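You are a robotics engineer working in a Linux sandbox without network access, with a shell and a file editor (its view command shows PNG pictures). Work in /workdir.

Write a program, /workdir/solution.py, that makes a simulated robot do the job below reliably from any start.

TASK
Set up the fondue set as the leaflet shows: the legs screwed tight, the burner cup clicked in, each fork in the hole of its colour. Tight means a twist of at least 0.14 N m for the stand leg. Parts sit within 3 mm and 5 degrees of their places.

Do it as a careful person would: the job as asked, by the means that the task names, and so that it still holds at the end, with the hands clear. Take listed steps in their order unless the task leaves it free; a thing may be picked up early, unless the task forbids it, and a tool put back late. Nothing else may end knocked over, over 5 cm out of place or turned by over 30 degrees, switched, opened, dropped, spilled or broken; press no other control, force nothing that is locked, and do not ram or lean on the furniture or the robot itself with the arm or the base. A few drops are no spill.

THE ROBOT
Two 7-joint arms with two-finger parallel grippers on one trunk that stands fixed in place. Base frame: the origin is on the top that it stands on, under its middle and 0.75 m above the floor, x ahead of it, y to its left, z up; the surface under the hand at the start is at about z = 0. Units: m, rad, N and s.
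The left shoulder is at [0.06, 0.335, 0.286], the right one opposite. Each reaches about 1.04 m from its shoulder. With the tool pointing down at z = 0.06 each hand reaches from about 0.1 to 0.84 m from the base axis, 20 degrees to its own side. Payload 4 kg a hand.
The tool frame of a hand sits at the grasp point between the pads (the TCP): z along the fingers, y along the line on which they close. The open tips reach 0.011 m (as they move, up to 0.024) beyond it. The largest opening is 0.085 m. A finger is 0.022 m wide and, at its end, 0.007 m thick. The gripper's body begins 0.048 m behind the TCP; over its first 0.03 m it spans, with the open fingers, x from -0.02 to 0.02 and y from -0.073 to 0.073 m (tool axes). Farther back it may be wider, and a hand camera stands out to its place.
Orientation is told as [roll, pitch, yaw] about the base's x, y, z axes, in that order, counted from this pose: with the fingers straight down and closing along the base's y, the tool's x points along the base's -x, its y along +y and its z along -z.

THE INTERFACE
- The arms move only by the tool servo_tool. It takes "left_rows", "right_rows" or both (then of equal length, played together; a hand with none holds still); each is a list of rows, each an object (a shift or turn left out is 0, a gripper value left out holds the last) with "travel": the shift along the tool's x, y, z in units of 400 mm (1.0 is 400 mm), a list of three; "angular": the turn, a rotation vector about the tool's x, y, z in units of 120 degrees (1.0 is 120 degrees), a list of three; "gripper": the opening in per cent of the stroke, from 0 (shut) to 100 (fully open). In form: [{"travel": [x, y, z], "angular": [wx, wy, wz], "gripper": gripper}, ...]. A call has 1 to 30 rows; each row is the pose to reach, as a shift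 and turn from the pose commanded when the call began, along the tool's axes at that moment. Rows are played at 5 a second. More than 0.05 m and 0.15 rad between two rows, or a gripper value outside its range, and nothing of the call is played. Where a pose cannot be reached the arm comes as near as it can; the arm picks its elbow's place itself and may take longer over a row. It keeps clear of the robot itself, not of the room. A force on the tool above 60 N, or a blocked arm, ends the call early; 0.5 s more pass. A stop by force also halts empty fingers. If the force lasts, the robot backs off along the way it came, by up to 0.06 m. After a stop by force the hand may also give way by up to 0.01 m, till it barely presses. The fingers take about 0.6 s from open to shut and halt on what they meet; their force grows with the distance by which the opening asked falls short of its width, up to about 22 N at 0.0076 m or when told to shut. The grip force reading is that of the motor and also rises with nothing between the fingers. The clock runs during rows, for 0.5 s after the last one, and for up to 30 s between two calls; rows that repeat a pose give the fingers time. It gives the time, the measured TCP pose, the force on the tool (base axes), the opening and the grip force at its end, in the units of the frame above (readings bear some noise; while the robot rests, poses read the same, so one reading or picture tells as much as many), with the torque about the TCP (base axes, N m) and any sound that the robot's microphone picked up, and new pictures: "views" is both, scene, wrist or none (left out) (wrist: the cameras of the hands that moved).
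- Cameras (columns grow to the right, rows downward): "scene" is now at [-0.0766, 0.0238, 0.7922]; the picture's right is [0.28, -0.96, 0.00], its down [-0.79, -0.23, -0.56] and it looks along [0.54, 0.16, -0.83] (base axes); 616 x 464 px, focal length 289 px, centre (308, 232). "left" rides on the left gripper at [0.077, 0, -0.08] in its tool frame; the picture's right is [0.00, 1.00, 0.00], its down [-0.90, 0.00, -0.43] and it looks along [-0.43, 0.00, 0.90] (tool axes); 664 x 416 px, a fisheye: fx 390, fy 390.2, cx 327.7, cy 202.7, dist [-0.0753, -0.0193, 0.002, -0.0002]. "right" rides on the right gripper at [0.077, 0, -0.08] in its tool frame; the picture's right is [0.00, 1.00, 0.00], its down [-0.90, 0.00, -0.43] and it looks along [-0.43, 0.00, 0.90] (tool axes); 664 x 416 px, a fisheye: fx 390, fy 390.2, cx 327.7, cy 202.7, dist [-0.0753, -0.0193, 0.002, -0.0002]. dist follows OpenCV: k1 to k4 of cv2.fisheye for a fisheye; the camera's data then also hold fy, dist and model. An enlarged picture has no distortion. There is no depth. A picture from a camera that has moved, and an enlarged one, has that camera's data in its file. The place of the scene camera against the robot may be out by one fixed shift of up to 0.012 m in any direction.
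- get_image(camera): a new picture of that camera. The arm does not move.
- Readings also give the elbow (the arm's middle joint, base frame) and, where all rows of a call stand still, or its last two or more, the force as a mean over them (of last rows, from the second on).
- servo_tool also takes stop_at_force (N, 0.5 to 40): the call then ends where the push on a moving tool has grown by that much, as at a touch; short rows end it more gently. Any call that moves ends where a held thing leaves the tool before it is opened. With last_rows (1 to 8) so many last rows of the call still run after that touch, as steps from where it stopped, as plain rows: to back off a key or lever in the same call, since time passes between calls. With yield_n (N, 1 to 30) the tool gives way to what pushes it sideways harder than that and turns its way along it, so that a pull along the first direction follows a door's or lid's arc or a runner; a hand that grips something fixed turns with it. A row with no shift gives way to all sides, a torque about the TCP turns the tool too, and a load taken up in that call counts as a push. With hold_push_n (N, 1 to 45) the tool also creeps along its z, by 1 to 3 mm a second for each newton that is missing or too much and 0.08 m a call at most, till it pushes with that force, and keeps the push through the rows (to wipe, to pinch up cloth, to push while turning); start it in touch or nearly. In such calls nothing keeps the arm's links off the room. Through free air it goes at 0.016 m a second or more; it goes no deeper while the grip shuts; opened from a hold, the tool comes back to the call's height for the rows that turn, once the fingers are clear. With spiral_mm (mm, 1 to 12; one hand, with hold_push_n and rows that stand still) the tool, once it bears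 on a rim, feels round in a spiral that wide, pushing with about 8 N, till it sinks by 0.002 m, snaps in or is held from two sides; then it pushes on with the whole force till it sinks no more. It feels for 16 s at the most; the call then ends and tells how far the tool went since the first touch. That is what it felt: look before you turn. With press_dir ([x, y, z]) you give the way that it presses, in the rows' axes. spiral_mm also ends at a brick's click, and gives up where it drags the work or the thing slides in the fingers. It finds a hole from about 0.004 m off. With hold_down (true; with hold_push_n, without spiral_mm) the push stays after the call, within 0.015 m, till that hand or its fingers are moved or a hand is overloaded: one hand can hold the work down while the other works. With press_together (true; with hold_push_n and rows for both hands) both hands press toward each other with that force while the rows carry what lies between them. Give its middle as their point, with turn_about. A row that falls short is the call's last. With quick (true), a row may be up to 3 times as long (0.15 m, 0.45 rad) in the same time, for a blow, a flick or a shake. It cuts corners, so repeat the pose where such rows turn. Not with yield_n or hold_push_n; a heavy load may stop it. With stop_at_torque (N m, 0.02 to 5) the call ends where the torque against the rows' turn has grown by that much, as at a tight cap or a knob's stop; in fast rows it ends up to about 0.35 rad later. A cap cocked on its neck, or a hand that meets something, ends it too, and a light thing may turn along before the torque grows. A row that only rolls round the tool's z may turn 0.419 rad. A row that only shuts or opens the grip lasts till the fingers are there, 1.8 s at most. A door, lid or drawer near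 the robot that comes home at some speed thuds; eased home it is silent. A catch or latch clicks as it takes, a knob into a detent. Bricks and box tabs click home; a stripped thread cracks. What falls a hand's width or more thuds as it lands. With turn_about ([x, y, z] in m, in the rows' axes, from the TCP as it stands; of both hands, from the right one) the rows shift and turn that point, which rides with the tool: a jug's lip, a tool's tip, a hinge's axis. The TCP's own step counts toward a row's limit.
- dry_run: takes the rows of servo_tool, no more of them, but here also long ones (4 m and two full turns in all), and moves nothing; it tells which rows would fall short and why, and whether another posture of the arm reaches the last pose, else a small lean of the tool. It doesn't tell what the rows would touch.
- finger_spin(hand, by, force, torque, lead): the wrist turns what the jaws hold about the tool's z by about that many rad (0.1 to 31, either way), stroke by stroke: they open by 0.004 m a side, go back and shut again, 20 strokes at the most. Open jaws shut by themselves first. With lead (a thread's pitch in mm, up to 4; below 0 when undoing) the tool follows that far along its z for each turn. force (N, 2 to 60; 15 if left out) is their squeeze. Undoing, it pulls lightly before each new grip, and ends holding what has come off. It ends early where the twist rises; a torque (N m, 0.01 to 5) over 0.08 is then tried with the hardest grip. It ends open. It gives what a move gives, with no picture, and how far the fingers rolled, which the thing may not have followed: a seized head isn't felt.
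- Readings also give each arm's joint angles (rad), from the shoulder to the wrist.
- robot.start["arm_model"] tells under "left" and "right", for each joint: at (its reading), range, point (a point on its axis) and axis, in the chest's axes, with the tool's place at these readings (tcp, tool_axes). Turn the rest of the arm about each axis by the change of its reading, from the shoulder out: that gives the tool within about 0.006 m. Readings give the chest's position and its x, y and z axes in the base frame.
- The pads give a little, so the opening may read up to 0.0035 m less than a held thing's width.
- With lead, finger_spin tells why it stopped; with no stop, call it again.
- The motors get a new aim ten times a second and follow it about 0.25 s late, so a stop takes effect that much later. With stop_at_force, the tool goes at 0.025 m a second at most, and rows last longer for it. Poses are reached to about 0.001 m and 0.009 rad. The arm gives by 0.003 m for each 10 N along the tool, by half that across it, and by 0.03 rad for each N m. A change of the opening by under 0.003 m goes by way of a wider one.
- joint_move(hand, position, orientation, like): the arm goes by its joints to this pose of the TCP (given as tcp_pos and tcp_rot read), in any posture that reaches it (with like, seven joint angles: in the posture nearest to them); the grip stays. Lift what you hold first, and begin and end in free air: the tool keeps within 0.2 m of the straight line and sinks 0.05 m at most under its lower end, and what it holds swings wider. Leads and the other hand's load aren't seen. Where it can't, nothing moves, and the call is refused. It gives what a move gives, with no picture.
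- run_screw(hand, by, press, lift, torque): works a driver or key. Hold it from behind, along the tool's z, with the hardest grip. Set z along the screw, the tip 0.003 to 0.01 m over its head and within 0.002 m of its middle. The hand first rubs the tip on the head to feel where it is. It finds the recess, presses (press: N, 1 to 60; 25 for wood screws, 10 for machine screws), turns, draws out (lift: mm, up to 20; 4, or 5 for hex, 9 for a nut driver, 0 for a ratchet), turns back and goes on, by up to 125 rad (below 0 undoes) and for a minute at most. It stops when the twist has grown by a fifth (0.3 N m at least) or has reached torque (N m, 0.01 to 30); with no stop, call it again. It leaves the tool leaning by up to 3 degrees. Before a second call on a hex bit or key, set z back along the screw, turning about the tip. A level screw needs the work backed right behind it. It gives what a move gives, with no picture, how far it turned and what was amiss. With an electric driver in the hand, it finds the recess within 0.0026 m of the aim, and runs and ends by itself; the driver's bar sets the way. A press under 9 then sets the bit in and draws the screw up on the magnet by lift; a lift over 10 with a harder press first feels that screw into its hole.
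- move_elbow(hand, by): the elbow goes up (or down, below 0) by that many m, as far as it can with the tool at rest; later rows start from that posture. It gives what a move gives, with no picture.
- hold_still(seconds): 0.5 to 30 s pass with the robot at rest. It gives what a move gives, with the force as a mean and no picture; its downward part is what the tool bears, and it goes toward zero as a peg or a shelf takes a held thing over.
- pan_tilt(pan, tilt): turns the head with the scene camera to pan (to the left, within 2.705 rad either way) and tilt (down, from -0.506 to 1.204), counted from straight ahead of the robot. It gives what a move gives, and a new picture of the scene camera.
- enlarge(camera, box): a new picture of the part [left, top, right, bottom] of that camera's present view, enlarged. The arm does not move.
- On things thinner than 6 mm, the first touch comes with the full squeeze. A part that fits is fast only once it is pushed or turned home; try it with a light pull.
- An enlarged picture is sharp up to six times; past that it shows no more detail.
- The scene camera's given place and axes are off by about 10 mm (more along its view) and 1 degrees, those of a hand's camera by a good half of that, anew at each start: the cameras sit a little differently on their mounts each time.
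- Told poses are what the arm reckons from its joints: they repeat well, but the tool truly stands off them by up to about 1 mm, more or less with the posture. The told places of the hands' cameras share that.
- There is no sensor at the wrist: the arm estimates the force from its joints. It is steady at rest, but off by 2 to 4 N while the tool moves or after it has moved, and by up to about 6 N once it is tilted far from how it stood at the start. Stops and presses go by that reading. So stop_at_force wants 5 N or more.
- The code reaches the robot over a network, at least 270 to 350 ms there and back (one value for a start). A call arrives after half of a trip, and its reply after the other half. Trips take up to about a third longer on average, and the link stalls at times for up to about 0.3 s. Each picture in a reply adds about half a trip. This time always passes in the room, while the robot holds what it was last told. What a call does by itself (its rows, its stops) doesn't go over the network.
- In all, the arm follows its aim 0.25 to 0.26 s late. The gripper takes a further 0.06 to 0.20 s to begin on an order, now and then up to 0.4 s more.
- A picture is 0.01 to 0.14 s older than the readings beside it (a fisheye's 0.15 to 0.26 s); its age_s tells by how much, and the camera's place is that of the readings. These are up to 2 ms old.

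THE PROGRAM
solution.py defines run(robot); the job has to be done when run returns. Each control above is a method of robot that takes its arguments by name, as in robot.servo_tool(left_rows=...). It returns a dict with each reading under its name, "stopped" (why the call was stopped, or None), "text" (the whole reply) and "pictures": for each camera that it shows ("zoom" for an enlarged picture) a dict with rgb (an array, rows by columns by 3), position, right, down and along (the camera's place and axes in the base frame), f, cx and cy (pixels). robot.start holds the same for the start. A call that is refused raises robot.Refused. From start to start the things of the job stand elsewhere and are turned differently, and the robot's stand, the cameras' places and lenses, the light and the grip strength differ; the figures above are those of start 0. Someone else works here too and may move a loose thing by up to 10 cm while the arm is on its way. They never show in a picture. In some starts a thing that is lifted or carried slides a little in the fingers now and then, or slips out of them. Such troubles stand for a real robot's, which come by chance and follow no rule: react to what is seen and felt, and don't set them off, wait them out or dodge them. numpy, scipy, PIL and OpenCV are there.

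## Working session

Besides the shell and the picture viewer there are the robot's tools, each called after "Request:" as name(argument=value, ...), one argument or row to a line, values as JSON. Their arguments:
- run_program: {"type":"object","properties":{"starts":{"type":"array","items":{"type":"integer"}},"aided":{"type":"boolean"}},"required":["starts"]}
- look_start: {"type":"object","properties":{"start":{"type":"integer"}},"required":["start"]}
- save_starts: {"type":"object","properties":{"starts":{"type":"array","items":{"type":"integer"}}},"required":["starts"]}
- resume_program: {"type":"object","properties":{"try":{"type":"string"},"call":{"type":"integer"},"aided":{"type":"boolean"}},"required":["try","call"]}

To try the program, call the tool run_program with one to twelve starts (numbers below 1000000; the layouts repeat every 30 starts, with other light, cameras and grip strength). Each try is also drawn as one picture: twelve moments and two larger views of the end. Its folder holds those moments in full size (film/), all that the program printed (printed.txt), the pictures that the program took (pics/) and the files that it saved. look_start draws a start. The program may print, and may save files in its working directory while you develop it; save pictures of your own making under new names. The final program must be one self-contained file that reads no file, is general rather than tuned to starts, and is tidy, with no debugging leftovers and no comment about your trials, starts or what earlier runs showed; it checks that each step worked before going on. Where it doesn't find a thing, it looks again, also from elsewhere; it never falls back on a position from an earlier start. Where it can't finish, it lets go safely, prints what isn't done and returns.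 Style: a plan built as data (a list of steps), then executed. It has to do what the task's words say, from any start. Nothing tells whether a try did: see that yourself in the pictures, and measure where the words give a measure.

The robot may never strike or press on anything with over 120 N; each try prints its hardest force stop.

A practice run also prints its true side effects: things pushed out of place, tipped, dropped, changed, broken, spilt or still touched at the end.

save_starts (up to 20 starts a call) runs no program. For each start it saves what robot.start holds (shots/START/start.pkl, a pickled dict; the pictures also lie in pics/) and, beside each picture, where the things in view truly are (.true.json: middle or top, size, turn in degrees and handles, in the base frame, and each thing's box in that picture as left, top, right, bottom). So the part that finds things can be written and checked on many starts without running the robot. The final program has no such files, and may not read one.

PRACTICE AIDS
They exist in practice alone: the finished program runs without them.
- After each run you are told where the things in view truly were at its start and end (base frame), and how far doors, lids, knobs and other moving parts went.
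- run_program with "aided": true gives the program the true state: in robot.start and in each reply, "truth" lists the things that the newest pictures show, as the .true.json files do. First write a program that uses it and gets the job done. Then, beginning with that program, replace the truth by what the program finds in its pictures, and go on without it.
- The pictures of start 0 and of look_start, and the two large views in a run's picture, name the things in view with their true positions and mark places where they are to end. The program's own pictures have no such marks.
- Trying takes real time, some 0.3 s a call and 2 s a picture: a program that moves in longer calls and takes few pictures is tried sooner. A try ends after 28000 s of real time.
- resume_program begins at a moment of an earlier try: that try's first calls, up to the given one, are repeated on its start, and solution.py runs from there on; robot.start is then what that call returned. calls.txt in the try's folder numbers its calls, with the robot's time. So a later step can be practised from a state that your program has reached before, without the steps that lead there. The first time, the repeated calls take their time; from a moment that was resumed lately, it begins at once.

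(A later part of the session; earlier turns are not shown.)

```bash
cd /workdir; cat src/g_job.py src/h_run.py
```

```text
# ------------------------------------------------------------------------------ the job

@dataclass
class Step:
    action: Callable
    text: str
    part: str = None
    kind: Kind = None
    place: np.ndarray = None    # in the board's frame; for a fork, from its hole


THREAD_PITCH, THREAD_LENGTH = 0.001, 0.004
NIP_GRIP = 27       # N; so gripped, a leg's foot prises the fingers apart at 0.3 to 0.5 N m, which spares the thread
FULL_SQUEEZE = 0.0076   # how far the opening asked falls short of a thing's width at the hardest grip
TOUCH, KNOCK = 7, 12    # N; the forces that end a move that is meant to touch, and one that is not
SURVEY = [(0.47, 0.38), (0.16, 0.4), (0.16, 0.12)]     # x, and y out from the board's middle


class Job:
    def __init__(self, robot, plan):
        self.link = Link(robot)
        self.hands = [Hand(self.link, name) for name in ("left", "right")]
        eye = camera_pose(robot.start["pictures"]["scene"])
        self.head = Lens(self.link, "scene", eye, [0.01, 0.01, 0.02] + [0.012] * 3)
        self.steps = [step for step in plan if step.part]
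        self.parts = {step.part: Part(step.part, step.kind) for step in self.steps}
        self.bench = Bench(list(self.parts.values()))
        self.parked = {hand: resting(hand, Obstacles([MAST])) for hand in self.hands}
        self.load, self.banned, self.rolled = None, [], 0.0

    # -- getting about

    def other(self, hand):
        return self.hands[hand is self.hands[0]]

    def solids(self, hand, *without, planning=True):
        """What is in a hand's way; for planning, the other arm is taken to be parked."""
        other = self.other(hand)
        arm = other.solids(self.parked[other].posture if planning else other.posture)
        return self.bench.solids(*without) + self.bench.room + [MAST] + arm

    def obstacles(self, hand, *without):
        return Obstacles(self.solids(hand, *without))

    def route(self, choice):
        hand, load = choice.hand, self.load
        balls, without = gripper_balls(hand.opening), []
        if load and load.hand is hand:
            balls, without = np.vstack([balls, carried(load.held, load.part.kind.balls())]), [load.part]
        obstacles = Obstacles(self.solids(hand, *without, planning=False) + [SLAB])
        return hand.route(hand.arm.settle(choice.posture, choice.waiting), balls, obstacles)

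    def travel(self, choice):
        hand = choice.hand
        if np.abs(hand.posture - choice.posture).max() < 0.25 and apart(hand.pose, choice.waiting)[0] < 0.02:
            hand.go(choice.waiting)
        elif way := self.route(choice):
            for posture in way:
                hand.swing(posture)
        else:
            raise Setback(f"no free way for the {hand.name} hand")

    def park(self, hand):
        if np.linalg.norm(hand.pose[:3, 3] - self.parked[hand].tool[:3, 3]) > 0.02:
            self.parked[hand] = resting(hand, Obstacles(self.bench.room + [MAST]))
            self.travel(self.parked[hand])

    def bring(self, choice):
        self.park(self.other(choice.hand))
        self.travel(choice)

    def view(self, hands, target, distance, seen_from):
        """A picture of the table round a point, from a side from which it has not been seen."""
        choices = [best_view(hand, target, distance, self.solids(hand), seen_from) for hand in hands]
        choice = min(filter(None, choices), key=lambda choice: choice.cost, default=None)
        if choice is None:
            return None
        self.bring(choice)
        seen_from.append(choice.tool)
        return choice.hand.look_wide()

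    # -- finding things

    def find_board(self):
        """Find the board with the head's camera; if need be, move the arms away and turn the head."""
        data = self.link.robot.start["pictures"]["scene"]
        for pan in (0.0, 0.35, -0.35, None):
            if self.bench.find_board(Picture(data, self.head, camera_pose(data))):
                return
            if pan is None:
                raise Setback("the board and the leaflet were not found")
            for hand in self.hands:
                self.park(hand)
            data = self.link.call("pan_tilt", pan=pan, tilt=0.95)["pictures"]["scene"]

    def survey(self, step):
        """Find the board, fit the hands' cameras to it, and look the table over for the parts."""
        self.find_board()
        pictures = []
        for hand, side in zip(self.hands, (1, -1)):
            hand.grip(0.05)
            seen_from, fits = [], 0
            while fits < 2:
                if len(seen_from) == 5:
                    raise Setback(f"the {hand.name} camera does not show the board clearly")
                picture = self.view([hand], apply(self.bench.board.pose, [0, -0.04, 0.02]), 0.24, seen_from)
                if picture is None:
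                    raise Setback(f"the {hand.name} hand cannot get over the board")
                if self.bench.calibrate(pictures + [picture]):
                    pictures.append(picture)
                    fits += 1
            hand.grip(STROKE)
            for picture in pictures[-2:]:
                self.bench.search(picture, self.unsure())
            for target in self.lookouts(side):
                if picture := self.unsure() and self.view([hand], target, 0.33, []):
                    self.bench.search(picture, self.unsure())
        seen_from, holder = [], apply(self.bench.board.pose, np.mean(HOLES, axis=0) + HOLDER_TOP * Z)
        while not self.bench.read_holes(pictures):
            pictures.append(len(seen_from) < 3 and self.view(self.hands, holder, 0.13, seen_from))
            if not pictures[-1]:
                raise Setback("the colours of the holes cannot be made out")
        for part in self.bench.lost():
            part.lost_at = self.bench.board.pose[:3, 3]
        self.find_lost()

    def unsure(self):
        return [part for part in self.bench.parts if part.sure < 0.75]

    def lookouts(self, side):
        return [np.array([x, self.bench.board.pose[1, 3] - 0.04 + side * y, 0]) for x, y in SURVEY]

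    def look_for(self, parts, target, distance, seen_from):
        """Look for some parts round a point; for those that have fallen, from several sides."""
        fallen = [part for part in parts if part.fallen]
        pictures = [picture for _ in range(3 if fallen else 1)
                    if (picture := self.view(self.hands, target, distance, seen_from))]
        for picture in pictures:
            self.bench.search(picture, parts)
        for part in fallen if len(pictures) > 1 else ():
            self.bench.locate(pictures, part, target)

    def find_lost(self):
        """Look for each part whose place is not known: where it last was, then everywhere."""
        seen_from = {}
        for distance in (0.28, 0.33, 0.2):
            targets = [part.lost_at for part in self.bench.lost()] * 2
            for target in targets + [apply(self.bench.board.pose, [0, -0.04, 0]), *self.lookouts(1), *self.lookouts(-1)]:
                if self.bench.lost():
                    self.look_for(self.bench.lost(), target, distance, seen_from.setdefault(tuple(target), []))
            for part in self.bench.lost():
                part.fallen = True
        if self.bench.lost():
            raise Hopeless(f"the {self.bench.lost()[0].name} was not found")

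    def check_board(self):
        """Look at the board from above, in case that it has been moved."""
        seen_from = []
        for distance in (0.26, 0.3, 0.34):
            picture = self.view(self.hands, apply(self.bench.board.pose, [0, -0.04, 0.04]), distance, seen_from)
            if picture and self.bench.track_board([picture]) is not None:
                return
        raise Hopeless("the board was not found again")

    # -- taking hold

    def choose_carry(self, part, goals):
        """The best grasp by either hand; of parts that are alike, the handiest one is taken."""
        best, handiest, limit = None, part, 20 if goals else 40
        for twin in self.bench.parts:
            if twin.kind is part.kind and not twin.fitted:
                for hand in sorted(self.hands, key=lambda hand: np.linalg.norm(hand.pose[:3, 3] - twin.middle())):
                    if choice := best_carry(hand, twin, goals, self.obstacles(hand, twin), self.banned, limit):
                        best, handiest, limit = choice, twin, choice.cost
        part.pose, handiest.pose = handiest.pose, part.pose
        part.fallen, handiest.fallen = handiest.fallen, part.fallen
        return best

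    def reach(self, part, choose):
        """Bring open fingers round a part, by the grasp that choose() gives. Returns the hand and its hold."""
        for _ in range(6):
            self.find_lost()
            choice = choose()
            if choice is None:
                self.banned.clear()
                raise Awkward(f"no way was found to take hold of the {part.name}")
            hand, hold, planned = choice.hand, choice.hold, part.pose
            if part.fallen:     # should it not work from this side, the next attempt takes another
                self.banned.append((hand, choice.tool))
            hand.grip(hold.width + hold.slack)
            self.bring(choice)
            if part.fitted:
                self.bench.track_board([hand.look_wide()])
            else:
                self.bench.review(hand.look_wide(), part)
            if self.bench.lost():
                continue
            part.pose = part.kind.turned_like(part.pose, planned)
            grasp = inverse(planned) @ choice.tool
            distance, angle = apart(part.pose, planned)
            if distance > 0.01 or angle > 0.1:
                continue
            if not pick_choices(hand, part, hold, part.pose @ grasp, self.obstacles(hand, part)):
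                continue
            points = part.kind.points(inverse(grasp))
            clear = fingertip(hold.width) - points[np.abs(points[:, 0]) < 0.02, 2].min() + 0.01
            hand.go(part.pose @ grasp @ shift(z=-clear), 0.015)
            if not self.bench.pinpoint(hand.look(part.kind.points(part.pose)), part) and not part.fitted:
                hand.go(choice.waiting)
                continue
            tool = part.pose @ grasp
            hand.go(tool @ shift(z=-clear))
            if not hand.ease(tool, 9):
                self.banned.append((hand, tool))
                raise Setback(f"the fingers met something on their way to the {part.name}")
            hand.steady(tool)
            return hand, hold
        raise Setback(f"the {part.name} does not stay where it is seen")

    def clasp(self, part, choose):
        """Close the fingers on a part."""
        hand, hold = self.reach(part, choose)
        tool = hand.pose
        hand.grip(0)
        if not -0.003 < hand.opening - hold.width < (0.006 if part.fallen else 0.003):
            self.banned.append((hand, tool))
            if hand.opening < hold.width / 2:
                part.lose()
            hand.grip(hold.width + hold.slack)
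            raise Setback(f"the fingers did not close on the {part.name}")
        return Load(hand, part, hold, inverse(hand.pose) @ part.pose)

    def take(self, part, goals):
        """Take hold of a part so that it can be brought to one of the poses that goals() gives."""
        self.load = self.clasp(part, lambda: self.choose_carry(part, goals()))
        return self.load.hand

    def pick(self, part, goals):
        """Take hold of a part and lift it."""
        hand = self.take(part, goals)
        tool, rise = hand.pose, rise_from(part.kind, part.pose)
        way = [raised(tool, 0.015)]
        if part.fallen:
            balls = np.vstack([carried(part.pose, part.kind.balls()), carried(tool, gripper_balls(hand.opening))])
            aside = way_out(balls + [0, 0, 0.003, 0], rise, self.obstacles(hand, part))
            way = [raised(tool, 0.003), raised(shift(*aside) @ tool, 0.003), raised(shift(*aside) @ tool, rise)]
        elif part.kind in FORKS:
            self.bench.spent += part.solids()[len(part.kind.solids):]
        part.pose = None
        came = all(hand.ease(pose, KNOCK) for pose in way)
        self.check_hold()
        if not came:
            self.banned.append((hand, tool))
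            hand.ease(frame([*hand.pose[:2, 3], tool[2, 3]], tool[:3, :3]), TOUCH)
            self.let_go()
            raise Setback(f"the {part.name} does not come up")
        hand.go(raised(way[-1], tool[2, 3] + rise - way[-1][2, 3]), 0.015)
        self.check_hold()

    def check_hold(self):
        if self.load.slipped():
            raise Setback(f"the {self.load.part.name} has slipped from the fingers")

    # -- putting down

    def look_in_hand(self, points=()):
        """Measure the held part anew. Returns the pictures, which also show the given points."""
        load = self.load
        hand, part = load.hand, load.part
        self.check_hold()
        pictures = [hand.look_wide(), hand.look(np.vstack([part.kind.points(hand.pose @ load.held), *points]))]
        held = self.bench.in_hand(pictures, part, load.held)
        if held is None:
            raise Setback(f"the {part.name} is not seen in the fingers as it was taken")
        load.held = held
        for picture in pictures:
            picture.fingers += [solid.at(hand.pose @ held) for solid in part.kind.solids]
        return pictures

    def aim(self, place):
        """Look at the held part and the board together. Returns the tool pose that seats the part."""
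        load = self.load
        kind, seat = load.part.kind, self.bench.board.pose @ place
        near = np.linalg.norm((load.hand.pose @ load.held - seat)[:3, 3]) < kind.depth + 0.02
        for _ in range(2):
            board = self.bench.track_board(self.look_in_hand(apply(seat, dots(15, 1000 * kind.depth)) if near else []))
            if board is not None:
                return kind.turned_like(board @ place, load.hand.pose @ load.held) @ inverse(load.held)
            self.link.call("hold_still", seconds=0.5)
        raise Setback("the board is not where it was")

    def carry_over(self, place):
        """Bring the held part over its place. Returns the tool pose that seats it."""
        load = self.load
        hand, kind = load.hand, load.part.kind
        for _ in range(4):
            choice = best_place(load, kind.turns(self.bench.board.pose @ place), self.obstacles(hand))
            if choice is None:
                raise Setback(f"the {load.part.name} cannot be put in as it is held")
            self.bring(choice)
            tool = self.aim(place)
            distance, angle = apart(tool, choice.tool)
            if distance < 0.006 and angle < 0.08:
                return tool
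        raise Setback(f"the {load.part.name} keeps moving in the fingers")

    def lower(self, tool, step=0.002):
        """Lower the held part till it touches. Returns how far over the given pose the tool then is."""
        hand = self.load.hand
        hand.slide(raised(hand.pose, tool[2, 3] - hand.pose[2, 3] - 0.01), step, stop_at_force=TOUCH)
        return hand.pose[2, 3] - tool[2, 3]

    def insert(self, place):
        """Put the held part into its place; if it lands on the rim, look again, or feel for the place."""
        hand, kind = self.load.hand, self.load.part.kind
        tool, hover = self.carry_over(place), kind.depth + 0.008
        step = 0.002 if kind.depth < 0.03 else 0.004
        for attempt in range(4):
            for _ in range(3):
                if not hand.ease(raised(tool, hover), KNOCK):
                    raise Setback(f"the {self.load.part.name} met something over its place")
                before, tool = tool, self.aim(place)
                if apart(tool, before)[0] < 0.0015:
                    break
            hand.steady(raised(tool, hover))
            short = self.lower(tool, step)
            if short > kind.play and (attempt or kind in FORKS):
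                hand.rows([{}] * 5, hold_push_n=8, spiral_mm=4, press_dir=(-hand.pose[2, :3]).tolist())
                short = self.lower(tool, step)
            self.check_hold()
            if short < kind.play or not hand.ease(raised(hand.pose, hover - short), KNOCK):
                return
        raise Setback(f"the {self.load.part.name} does not go into its place")

    def let_go(self):
        """Open the fingers a little and draw them away from the part that they held."""
        load, self.load = self.load, None
        hand = load.hand
        load.part.pose, load.part.sure = hand.pose @ load.held, 0.0
        hand.grip(load.hold.loosened())
        hand.go(backed(hand.pose), 0.012)
        return hand

    def confirm(self, hand, part, place, leeway=0.003):
        """Make sure that a part sits in its place; if it does not seem to, look from other sides too."""
        points, seen_from = part.kind.points(part.pose), [hand.pose]
        picture, part.fallen = hand.look_wide(), False
        while picture and not self.bench.sits([picture, hand.look(points)], part, place, leeway):
            picture = len(seen_from) < 3 and self.view([hand], points.mean(0), 0.17, seen_from)
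        if not part.fitted:
            if not part.sure:
                part.lose(fallen=True)
            raise Setback(f"the {part.name} does not sit in its place")

    def free_places(self, kind, rest):
        """For each free spot of the table, the handiest first, the poses in which a part may rest there."""
        bench = self.bench
        spots = apply(bench.board.pose, [-0.07, -0.04, 0]) + lattice(0.04, 0.2 * X, 0.5 * Y)
        size = np.linalg.norm(kind.points(rest)[:, :2], axis=1).max()
        obstacles = Obstacles(bench.solids() + bench.room + bench.spent)
        gaps = obstacles.gaps(np.c_[spots + 0.01 * Z, np.full(len(spots), size)], 0.08)
        reaches = np.min([np.linalg.norm(spots[:, :2] - hand.arm.shoulder[:2], axis=1) for hand in self.hands], axis=0)
        costs = 2 * np.abs(reaches - 0.38) + 0.3 * np.linalg.norm(spots - bench.board.pose[:3, 3], axis=1) - 5 * gaps
        return [[shift(*spots[k]) @ turn(Z, yaw) @ rest for yaw in around(12)]
                for k in np.argsort(costs)[:60] if gaps[k] > 0.01]

    def choose_spot(self):
        """How to put the held part down on the table: as it rests, or else as nearly so as the hand can turn it."""
        load = self.load
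        kind, obstacles = load.part.kind, self.obstacles(load.hand)
        tipped = [kind.laid(turn(axis, tilt) @ DOWN @ load.held)
                  for axis in (Y, X) for tilt in np.arange(-1.2, 1.21, 0.08)]
        for rest in [kind.on_table(), *sorted(tipped, key=lambda pose: abs(lean(pose) - lean(kind.on_table())))]:
            for goals in self.free_places(kind, rest):
                if (choice := best_place(load, goals, obstacles)) and self.route(choice):
                    return choice
        raise Hopeless(f"there is no free spot for the {load.part.name}")

    def set_aside(self):
        """Put the held part down on a free spot of the table."""
        load = self.load
        for _ in range(3):
            choice, held = self.choose_spot(), load.held
            self.bring(choice)
            with suppress(Setback):
                self.look_in_hand()
            if apart(held, load.held)[1] < 0.1:
                break
        self.check_hold()
        load.hand.go(raised(choice.tool, 0.05))
        self.lower(raised(choice.tool, -0.004), 0.003)
        self.let_go()
        part, rest = load.part, load.part.kind.on_table()
        part.fallen = np.abs((choice.tool @ held - rest)[2]).max() > 0.001 or apart(held, load.held)[1] > 0.1
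        part.pose = choice.tool @ held
        part.lost_at = part.middle() * [1, 1, 0]
        if part.fallen:
            part.lose()

    # -- the steps' actions

    def place(self, step):
        return shift(*self.bench.holes.get(step.kind, np.zeros(3))) @ step.place

    def relay(self, part):
        """Move a part to where it is easier to take."""
        try:
            self.pick(part, lambda: sum(self.free_places(part.kind, part.kind.on_table())[:24:4], []))
        except Awkward:
            self.pick(part, list)
        self.set_aside()

    def put(self, part, place):
        """Bring a part to a place on the board, and keep hold of it."""
        part.fitted = False
        for _ in range(3):
            with suppress(Awkward):
                self.pick(part, lambda: part.kind.turns(self.bench.board.pose @ place))
                self.insert(place)
                return
            self.relay(part)
        raise Setback(f"the {part.name} is still awkward to take")

    def fit(self, step):
        """Put a part into its place."""
        part = self.parts[step.part]
        self.put(part, step.place)
        self.confirm(self.let_go(), part, step.place)

    def plant(self, step):
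        """Put a fork into its hole. One that hangs in the hole is not drawn out, as its tines would catch."""
        part, place = self.parts[step.part], self.place(step)
        self.find_lost()
        if lean(part.pose) < 0.3 and np.linalg.norm((part.pose - self.bench.board.pose @ place)[:2, 3]) < 0.02:
            hand = self.take(part, lambda: [part.pose])
            self.lower(raised(hand.pose, place[2, 3] - part.pose[2, 3]))
        else:
            self.put(part, place)
        self.confirm(self.let_go(), part, place, 0.005)

    def click(self, step):
        """Put a part in and press it till it clicks."""
        part = self.parts[step.part]
        self.link.heard.clear()
        self.put(part, step.place)
        hand = self.load.hand
        for force in (15, 30):
            if "snap" not in self.link.heard:
                hand.rows([{}] * 8, hold_push_n=force, press_dir=(-hand.pose[2, :3]).tolist())
        clicked = "snap" in self.link.heard
        self.confirm(self.let_go(), part, step.place)
        if not clicked:
            raise Setback(f"the {part.name} did not click")

    def stand(self, step):
        """Stand a leg on its stud."""
        part, place = self.parts[step.part], raised(step.place, THREAD_LENGTH)
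        self.put(part, place)
        self.confirm(self.let_go(), part, place, 0.005)
        self.rolled = 0.0

    def on_stud(self, step):
        """Whether a step's leg stands on its stud, screwed down or not."""
        self.find_lost()
        part = self.parts[step.part]
        part.fitted = apart(part.pose, self.bench.board.pose @ step.place)[0] < 0.008 and lean(part.pose) < 0.2
        return part.fitted

    def cheapest_grasp(self, best, part):
        return cheapest([best(hand, part, self.obstacles(hand, part)) for hand in self.hands])

    def screw(self, step):
        """Spin a leg down its thread, till the twist rises or it has had more than all its turns."""
        part, turns = self.parts[step.part], 2 * math.pi * THREAD_LENGTH / THREAD_PITCH
        if not self.on_stud(step):
            self.stand(step)
        hand = self.clasp(part, lambda: self.cheapest_grasp(best_spin, part)).hand
        for _ in range(8):
            reply = self.link.call("finger_spin", hand=hand.name, by=float(np.clip(turns + 6 - self.rolled, 3, 31)),
                                   force=22, torque=0.2, lead=1000 * THREAD_PITCH)
            self.rolled += reply["fingers rolled"]
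            if self.rolled > turns + (-1 if reply["stopped"] else 5):
                break
        hand.go(backed(hand.pose), 0.012)
        self.rolled = min(self.rolled, turns) - 2 * math.pi     # a repeated step gives it one more turn at least
        self.confirm(hand, part, step.place)

    def nip(self, hand, part, squeeze):
        """Grip a leg's foot and swing round it. True if the leg stood fast, and so prised the fingers apart."""
        way = swung(part, hand.pose)
        hand.grip(FOOT.width - squeeze)
        openings = [hand.opening]
        for before, after in zip(way, way[1:]):
            hand.nudge(inverse(before) @ after)
            openings.append(hand.opening)
        hand.grip(FOOT.width + FOOT.slack)
        hand.nudge(inverse(way[-1]) @ way[0])
        return (openings - np.minimum.accumulate(openings)).max() > 0.0007

    def tighten(self, step):
        """Turn a leg by its foot, on whose flats the fingers act as a spanner, till it has stood fast twice."""
        part = self.parts[step.part]
        if not self.on_stud(step):
            self.screw(step)
        hand = self.clasp(part, lambda: self.cheapest_grasp(best_nip, part)).hand
        squeeze, fast = FULL_SQUEEZE * NIP_GRIP / float(hand.reading("grasp_force")), 0
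        hand.grip(FOOT.width + FOOT.slack)
        for _ in range(5):
            if fast < 2:
                fast += self.nip(hand, part, squeeze)
        hand.go(backed(hand.pose), 0.012)
        self.confirm(hand, part, step.place)
        if fast < 2:
            raise Setback(f"the {part.name} did not come tight")

    def inspect(self, step):
        """Look the set over from several sides, and put back what has left its place."""
        doubtful, seen_from = [done for done in self.steps if done.kind in (LID, *FORKS)], []
        while doubtful and len(seen_from) < 4:
            picture = self.view(self.hands, apply(self.bench.board.pose, [0, -0.09, 0.15]), 0.17, seen_from)
            if picture is None:
                break
            doubtful = [done for done in doubtful
                        if not self.bench.sits([picture], self.parts[done.part], self.place(done), 0.005)]
        for done in doubtful:
            print(f"The {done.part} has left its place.")
            self.do(done)

    def withdraw(self, step=None):
        """Clear both hands away."""
        for hand in self.hands:
            self.park(hand)

    # -- when something has gone wrong

    def recover(self):
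        """Get back to empty hands in free air."""
        if load := self.load:
            hand, part = load.hand, load.part
            hand.grip(0)
            pose = hand.pose @ load.held
            if load.slipped():
                part.pose, self.load = pose, None
                part.lose(fallen=True)
            elif hand.ease(raised(hand.pose, max(rise_from(part.kind, pose), 0)), KNOCK):
                self.set_aside()
            else:
                self.let_go()
        for hand in self.hands:
            gap = self.obstacles(hand).gaps(carried(hand.pose, gripper_balls(hand.opening))).min()
            if hand.pose[2, 3] < TRAVEL_HEIGHT + 0.02 or gap < 0.015:
                hand.ease(backed(hand.pose), 15)

    def do(self, step):
        """Carry a step out; after a setback, begin it anew."""
        for attempt in range(8):
            try:
                if attempt:
                    self.recover()
                    if attempt > 1 and self.bench.holes:
                        self.check_board()
                step.action(self, step)
                self.banned.clear()
                return
            except Setback as setback:
                print(f"Setback ({step.text}): {setback}.")
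        raise Hopeless("it failed too often")

    def give_up(self):
        """Put down what is held, on a free spot or else right where it is, and clear the hands away."""
        with suppress(Setback, Hopeless):
            self.recover()
        with suppress(Setback):
            if self.load:
                self.lower(shift(), 0.004)
                self.let_go()
            self.withdraw()


# ------------------------------------------------------------------------------ the plan

PLAN = [
    Step(Job.survey, "find the board and the parts"),
    *[Step(action, f"{verb} the {nth} leg", f"{nth} leg", LEG, shift(*stud) @ shift(z=BOARD_TOP))
      for nth, stud in zip(("first", "second", "third"), STUDS)
      for action, verb in ((Job.stand, "put on"), (Job.screw, "screw down"), (Job.tighten, "tighten"))],
    Step(Job.click, "click the burner cup in", "burner cup", CUP, shift(z=BOARD_TOP)),
    Step(Job.fit, "put the fuel tin into the cup", "fuel tin", TIN, shift(z=0.022)),
    Step(Job.fit, "put the damper on the tin", "damper", DAMPER, shift(z=0.053)),
    Step(Job.fit, "put the pot ring on the legs", "pot ring", RING, shift(z=0.098)),
    Step(Job.fit, "put the pot on the ring", "pot", POT, shift(z=0.105) @ turn(Z, math.radians(110))),
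    Step(Job.fit, "put the crock into the pot", "crock", CROCK, shift(z=0.12)),
    Step(Job.fit, "put the lid on", "lid", LID, shift(z=0.172)),
    *[Step(Job.plant, f"put the {kind.name} into its hole", kind.name, kind, shift(z=HOLDER_TOP - kind.depth))
      for kind in FORKS],
    Step(Job.inspect, "look the set over"),
    Step(Job.withdraw, "clear the hands away"),
]


def run(robot):
    cv2.setNumThreads(1)
    job = Job(robot, PLAN)
    for done, step in enumerate(PLAN):
        try:
            job.do(step)
        except Hopeless as reason:
            job.give_up()
            print(f"Stopped: {reason}. Not done: " + "; ".join(step.text for step in PLAN[done:]) + ".")
            return
    print("The fondue set is set up.")
```

```bash
cd /workdir; cat src/e_plan.py src/d_hand.py
```

```text
# ------------------------------------------------------------------------------ choosing grasps

TRAVEL_HEIGHT = 0.125   # what is carried stays above this, and so above every loose part
SLAB = box((-2, 2), (-2, 2), (-1, TRAVEL_HEIGHT - 0.025))
NIP = 0.85              # how far the hand swings round a leg to tighten it: from any flat of its foot to the next
TILTS = (0.0, 0.2, -0.2, 0.38, -0.38, 0.55, -0.55, 0.75, -0.75)
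STEEP_TILTS = (0.66, -0.66, 0.88, -0.88, 1.02, -1.02, 1.15, -1.15, 1.3, -1.3)    # more of them, for a part that has fallen


@dataclass
class Choice:
    """A tool pose at a part, and the posture in which the hand waits near it."""
    cost: float
    hand: Hand
    tool: np.ndarray
    waiting: np.ndarray
    posture: np.ndarray
    hold: Hold = None


@dataclass
class Load:
    """A part in a hand, and its pose in the tool's axes."""
    hand: Hand
    part: Part
    hold: Hold
    held: np.ndarray

    def slipped(self):
        return self.hand.opening < self.hold.width / 2


def backed(tool, least=0.09):
    """The tool drawn back along its axis, to where its camera sees what it worked on."""
    rise = max(-tool[2, 2], 0.5)
    return tool @ shift(z=-min(max(least, (TRAVEL_HEIGHT + 0.025 - tool[2, 3]) / rise), 0.24))


def between(a, b):
    return [frame(a[:3, 3] + k * (b[:3, 3] - a[:3, 3]), a[:3, :3]) for k in (0.12, 0.27, 0.45, 0.7, 1.0)]


def rise_from(kind, pose):
    """How far a part is lifted to be carried off, or held over its place."""
    lowest = kind.points(pose)[:, 2].min()
    return max(TRAVEL_HEIGHT + 0.015 - lowest, kind.depth + 0.035 if lean(pose) < 1 else 0)


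def rate(hand, hold, tool, waiting, other, balls, obstacles):
    """Choices for a tool pose that is reached from one pose and left for another."""
    postures, costs = hand.options([waiting, tool, other], obstacles)
    if not len(costs):
        return []
    gap = 1.0
    for pose in [tool] + between(tool, waiting) + between(tool, other):
        gap = min(gap, obstacles.gaps(carried(pose, balls), 0.02).min())
        if gap < 0.001:
            return []
    costs = costs + 120 * max(0.014 - gap, 0)
    return [Choice(costs[k], hand, tool, waiting, postures[k], hold) for k in np.argsort(costs)[:8]]


def pick_choices(hand, part, hold, tool, obstacles):
    balls = gripper_balls(hold.width + hold.slack)
    own = Obstacles(part.solids() + [TABLE])
    if min(own.gaps(carried(pose, balls)).min() for pose in [tool] + between(tool, backed(tool))[:2]) < 0.0008:
        return []
    return rate(hand, hold, tool, backed(tool), raised(tool, rise_from(part.kind, part.pose)), balls, obstacles)


def place_choices(hand, hold, tool, rise, obstacles):
    balls = gripper_balls(hold.loosened())
    if (carried(tool, balls) @ [0, 0, 1, -1]).min() < 0:
        return []
    return rate(hand, hold, tool, raised(tool, rise), backed(tool), balls, obstacles)


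def effort(postures, other):
    """What it costs to go from each of some postures to another."""
    way = np.abs(np.asarray(postures) - other)
    return 0.12 * way.max(-1) + 0.1 * way[..., :6].sum(-1)


def strain(part, tool, righting):
    """What speaks against a grasp, by how the tool slants against the vertical and against the part's axis."""
    tilt, slant = np.arccos(np.clip(-tool[:3, 2] @ np.c_[Z, part.pose[:3, 2]], -1, 1))
    camera_under = tool[:3, 0] @ part.pose[:3, 2] < 0     # once the part is upright
    if part.kind in (LEG, *FORKS) and lean(part.pose) > 1:
        return 2.0 * abs(slant - 1.22) + 3.0 * abs(tool[2, 1]) + 3.0 * camera_under
    return 5.0 * slant + 2.0 * camera_under if righting else 1.5 * (tilt + slant)


def best_carry(hand, part, goals, obstacles, banned, limit):
    """The cheapest grasp, under a cost limit, with which the hand can bring the part to one of some poses.
    With no poses given, it is the grasp that allows the part to be turned the farthest towards upright."""
    kind, best, known = part.kind, None, {}
    holds, tilts = ([kind.hold, *kind.spares], TILTS + STEEP_TILTS) if part.fallen else ([kind.hold], TILTS)
    for hold, tool in ((hold, tool) for hold in holds for tilt in tilts for tool in grasps(part, hold, tilt)):
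        extra = strain(part, tool, not goals) + 3.0 * (hold is not kind.hold)
        if extra >= limit or any(hand is h and apart(tool, pose)[1] < 0.14 for h, pose in banned):
            continue
        picks = pick_choices(hand, part, hold, tool, obstacles)
        if not picks or picks[0].cost + extra >= limit:
            continue
        places = [] if goals else [Choice(0.0, hand, tool, tool, hand.posture)]
        for end in goals:
            pose = end @ inverse(part.pose) @ tool
            key = hold.loosened(), (np.round(pose, 3) + 0.0).tobytes()
            if key not in known:
                known[key] = place_choices(hand, hold, pose, rise_from(kind, end), obstacles)
            places += known[key]
        if not places:
            continue
        postures, costs = np.array([c.posture for c in places]), np.array([c.cost for c in places])
        for pick in picks:
            pick.cost += extra + effort(hand.posture, pick.posture) + (costs + effort(postures, pick.posture)).min()
            if pick.cost < limit:
                best, limit = pick, pick.cost
    return best


def way_out(balls, rise, obstacles):
    """The least shift across the table after which some balls can be lifted past what is over them."""
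    least = min(obstacles.gaps(balls).min(), 0) - 0.002
    for distance in (0.0, 0.02, 0.04, 0.07, 0.11, 0.16):
        for aside in np.unique(np.round(distance * spin(Z, around(36))[:, 0], 6), axis=0):
            way = np.vstack([np.linspace(0 * aside, aside, 30), np.linspace(aside, aside + rise * Z, 25)])
            if all(obstacles.gaps(balls + np.r_[point, 0]).min() > least for point in way):
                return aside
    return np.zeros(3)


def cheapest(choices, usable=bool):
    ranked = sorted(filter(None, choices), key=lambda choice: choice.cost + effort(choice.hand.posture, choice.posture))
    return next(filter(usable, ranked), None)


def best_place(load, goals, obstacles):
    """The cheapest way for a hand to bring the part that it holds to one of some poses."""
    rise = rise_from(load.part.kind, goals[0])
    return cheapest([choice for goal in goals
                     for choice in place_choices(load.hand, load.hold, goal @ inverse(load.held), rise, obstacles)])


def best_spin(hand, part, obstacles):
    """The cheapest grasp along the part's axis in which the arm has room for rolling both ways."""
    def usable(choice):
        postures = hand.options([choice.tool @ turn(Z, roll) for roll in (0, -1, 1)], obstacles)[0]
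        return len(postures) and np.abs(postures - choice.posture).max(1).min() < 0.6

    hold = part.kind.hold
    return cheapest([choice for tool in grasps(part, hold, 0.0)
                     for choice in pick_choices(hand, part, hold, tool, obstacles)], usable)


def swung(part, tool):
    """The poses through which the tool passes as it swings round a leg."""
    return [part.pose @ turn(Z, -angle) @ inverse(part.pose) @ tool for angle in np.linspace(0, NIP, 6)]


def best_nip(hand, part, obstacles):
    """The cheapest slanting grasp of a leg's foot in which the hand has room to swing round the leg."""
    def usable(choice):
        way = swung(part, choice.tool)
        gaps = [obstacles.gaps(carried(pose, gripper_balls(FOOT.width + FOOT.slack))).min() for pose in way]
        return min(gaps) > 0.003 and hand.can_follow(choice.posture, [choice.waiting, *way], obstacles)

    return cheapest([choice for tilt in (0.52, -0.52, 0.7, -0.7) for tool in grasps(part, FOOT, tilt)
                     for choice in pick_choices(hand, part, FOOT, tool, obstacles)], usable)


def best_view(hand, target, distance, solids, seen_from=()):
    """The cheapest pose from which the hand's camera sees a point, from a new side if it can."""
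    obstacles, balls, choices = Obstacles(solids + [SLAB]), gripper_balls(STROKE), []
    for tilt in (0.0, 0.25, -0.25, 0.5, -0.5, 0.75, -0.75):
        for yaw in around(12):
            tool = shift(*target) @ turn(Z, yaw) @ turn(Y, tilt) @ DOWN @ shift(z=-distance)
            extra = 2.5 * abs(tilt) + sum(3 * max(1.6 - apart(tool, other)[1], 0) for other in seen_from)
            if choices and extra > choices[0].cost:
                continue
            postures, costs = hand.options([tool], obstacles)
            if not len(costs) or obstacles.gaps(carried(tool, balls)).min() < 0.025:
                continue
            eye = (tool @ hand.lens.mount.pose)[:3, 3]
            costs = costs + extra + effort(postures, hand.posture) + 4 * ~unhidden(target[None] + 0.03 * Z, eye, solids)
            choices.append(Choice(costs.min(), hand, tool, tool, postures[costs.argmin()]))
            choices.sort(key=lambda choice: choice.cost)
    return choices[0] if choices else None


def resting(hand, obstacles):
    """A pose high over the arm's own side of the table, where it is out of the other's way."""
    choices = []
    for roll in around(4):
        tool = shift(0.5, hand.arm.shoulder[1], 0.68) @ turn(Y, -1.0) @ turn(Z, roll) @ DOWN
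        choices += [Choice(cost, hand, tool, tool, posture) for posture, cost in zip(*hand.options([tool], obstacles))]
    return cheapest(choices)


# ------------------------------------------------------------------------------ moving a hand

class Link:
    """Calls to the robot, its latest readings and the sounds that it has heard."""

    def __init__(self, robot):
        self.robot = robot
        self.readings, self.heard = robot.start, set()

    def call(self, control, **arguments):
        try:
            reply = getattr(self.robot, control)(**arguments)
        except self.robot.Refused as refusal:
            raise Setback(f"{control} was refused: {refusal}") from None
        if "left_tcp_pos" in reply:
            self.readings = reply
        self.heard.update(str(reply.get("heard", "")).replace(",", " ").split())
        return reply


class Hand:
    """One arm with its gripper and camera."""

    def __init__(self, link, name):
        self.link, self.name = link, name
        start = link.robot.start
        self.arm = Arm(start["arm_model"][name], np.array(start["chest position"]))
        self.lens = Lens(link, name, self.pose, [0.005] * 3 + [0.01] * 3)
        self.chance = np.random.default_rng(0)

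    def reading(self, key):
        return np.array(self.link.readings[f"{self.name}_{key}"])

    @property
    def pose(self):
        axes = Rotation.from_euler("xyz", self.reading("tcp_rot")).as_matrix()
        return frame(self.reading("tcp_pos"), axes) @ DOWN

    @property
    def posture(self):
        return self.reading("joint angles")

    @property
    def opening(self):
        return float(self.reading("opening"))

    def solids(self, posture):
        """This arm as an obstacle for the other one."""
        points, _, tool = (a[0] for a in self.arm.forward(posture[None]))
        palm = apply(tool, [[0, 0, -0.06]])[0]
        return [capsule(points[1], points[3], 0.07), capsule(points[3], points[5], 0.07),
                capsule(points[5], palm, 0.07), Solid(shift(*palm), (0, 0, 0), skin=0.12)]

    def look(self, points):
        return self.lens.look(self.pose, points, self.opening)

    def look_wide(self):
        return self.look(apply(self.pose, [[0.16, y, 0.2] for y in (-0.19, 0.19)] + [[-0.15, 0, 0.2]]))

    # -- planning

    def options(self, poses, obstacles):
        """Postures for the first pose from which all poses are reached, and what each costs."""
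        nothing = np.zeros((0, 7)), np.zeros(0)
        found = [self.arm.postures(pose) for pose in poses]
        if any(f is None for f in found):
            return nothing
        postures, links = np.array([f[0] for f in found]), np.array([f[1] for f in found])
        slack = self.arm.slack(postures).min(0)
        usable = (slack.min(-1) > 0.08) & (np.abs(postures - postures[0]).max((0, 3)) < 1.3)
        if not usable.any():
            return nothing
        gaps = obstacles.gaps(links.reshape(-1, 4), 0.08).reshape(links.shape[:3]).min((0, 2))
        usable &= gaps > 0
        cost = (np.maximum(0.6 - slack[..., [0, 2, 4, 6]], 0).sum(-1) * 2
                + np.maximum(0.25 - slack[..., [1, 3, 5]], 0).sum(-1) * 3
                + np.abs(SWIVELS) * 0.7 + np.maximum(0.06 - gaps, 0) * 15
                + np.maximum(0.4 - np.abs(postures[..., 5]).min(0), 0) * 3)
        return postures[0][usable], cost[usable]

    def can_follow(self, posture, poses, obstacles):
        """Whether the arm goes through some poses well within its range, clear of things and with its wrist bent."""
        for pose in poses:
            posture = self.arm.settle(posture, pose)
            points = self.arm.forward(posture[None])[0]
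            gap = obstacles.gaps(link_balls(self.arm.shoulder, points[:, 3], points[:, 5]).reshape(-1, 4)).min()
            if self.arm.slack(posture).min() < 0.15 or gap < 0.02 or abs(posture[5]) < 0.5:
                return False
        return True

    def margin(self, start, end, balls, obstacles, enough):
        """The least gap on the joints' straight way between two postures."""
        count = 1 + int(np.abs(end - start).max() / 0.05)
        points, _, tools = self.arm.forward(np.linspace(start, end, count + 1))
        least = obstacles.gaps(link_balls(self.arm.shoulder, points[:, 3], points[:, 5]).reshape(-1, 4)).min()
        for k in np.argsort(np.abs(np.arange(count + 1) - count / 2)):
            if least < enough:
                break
            least = min(least, obstacles.gaps(carried(tools[k], balls)).min())
        return least

    def route(self, goal, balls, obstacles):
        """Postures to pass on a free way from the present posture to the goal; none if no way is found."""
        start = self.posture
        need = min(0.02, *(self.margin(q, q, balls, obstacles, -1) - 0.003 for q in (start, goal)))

        def free(*postures):
            return all(self.margin(a, b, balls, obstacles, need) >= need for a, b in zip(postures, postures[1:]))

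        if free(start, goal):
            return [goal]
        ends = self.arm.forward(np.array([start, goal]))[2]
        for height in (0.05, 0.1, 0.16):
            above = [self.arm.settle(q, raised(end, height)) for q, end in zip((start, goal), ends)]
            if self.arm.slack(np.array(above)).min() > 0.04:
                for way in ([above[0]], [above[1]], above):
                    if free(start, *way, goal):
                        return way + [goal]
        for spread in np.linspace(0.1, 0.7, 400):
            detour = self.chance.normal(0, spread, 7) * [1, 1, 0.5, 1, 0.5, 0.5, 0.3]
            for way in ([(start + goal) / 2 + detour], [start + detour, goal + detour]):
                if self.arm.slack(np.array(way)).min() > 0.1 and free(way[0], way[-1]) and free(start, *way, goal):
                    return way + [goal]
        return []

    # -- moving

    def swing(self, goal, depth=0):
        """Go to a posture by the joints, in pieces that keep the tool near a straight line."""
        start = self.posture
        tools = self.arm.forward(np.linspace(start, goal, 9))[2]
        places = tools[:, :3, 3]
        bow = np.linalg.norm(places - np.linspace(places[0], places[-1], 9), axis=1).max()
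        sag = min(places[0, 2], places[-1, 2]) - places[:, 2].min()
        if depth >= 3 or (bow < 0.1 and sag < 0.025 and np.abs(goal - start).max() < 2.4):
            rpy = Rotation.from_matrix((tools[-1] @ DOWN)[:3, :3]).as_euler("xyz")
            try:
                reply = self.link.call("joint_move", hand=self.name, position=places[-1].tolist(),
                                       orientation=rpy.tolist(), like=goal.tolist())
            except Setback:
                if depth >= 3:
                    raise
            else:
                if reply["stopped"]:
                    raise Setback(f"the {self.name} arm was stopped: {reply['stopped']}")
                return
        self.swing((start + goal) / 2, depth + 1)
        self.swing(goal, depth + 1)

    def rows(self, rows, **how):
        return self.link.call("servo_tool", **{f"{self.name}_rows": rows}, views="none", **how)

    def slide(self, goal, step=0.025, **how):
        """Move the tool in a straight line; the reply tells whether something stopped it."""
        while True:
            way = untwist(inverse(self.pose) @ goal)
            count = max(1, math.ceil(np.linalg.norm(way[:3]) / step), math.ceil(np.linalg.norm(way[3:]) / 0.1))
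            rows = [{"travel": (way[:3] * k / count / 0.4).tolist(), "angular": (way[3:] * k / count / THIRD).tolist()}
                    for k in range(1, min(count, 30) + 1)]
            reply = self.rows(rows, **how)
            if count <= 30 or reply["stopped"] or "out of reach" in reply["text"]:
                return reply

    def nudge(self, move):
        """Shift and turn the tool in its own axes, without undoing what it has given way."""
        self.slide(self.pose @ move)

    def go(self, goal, step=0.025, **how):
        """Move in a straight line through free air and make sure of arriving."""
        reply = self.slide(goal, step, **how)
        distance, angle = apart(self.pose, goal)
        if distance > 0.004 or angle > 0.03:
            raise Setback(f"the {self.name} hand fell short by {distance:.3f} m: {reply['stopped'] or 'no stop'}")

    def ease(self, goal, force):
        """Move slowly in a straight line near other things. False if one of them stopped the tool."""
        return not self.slide(goal, 0.005, stop_at_force=force)["stopped"] or apart(self.pose, goal)[0] < 0.003

    def steady(self, goal):
        """Go to a pose and trim away what the arm's sag leaves over."""
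        self.go(goal)
        for _ in range(2):
            distance, angle = apart(self.pose, goal)
            if distance > 0.0003 or angle > 0.003:
                self.slide(goal)

    def grip(self, opening):
        return self.rows([{"gripper": float(np.clip(100 * opening / STROKE, 0, 100))}])
```

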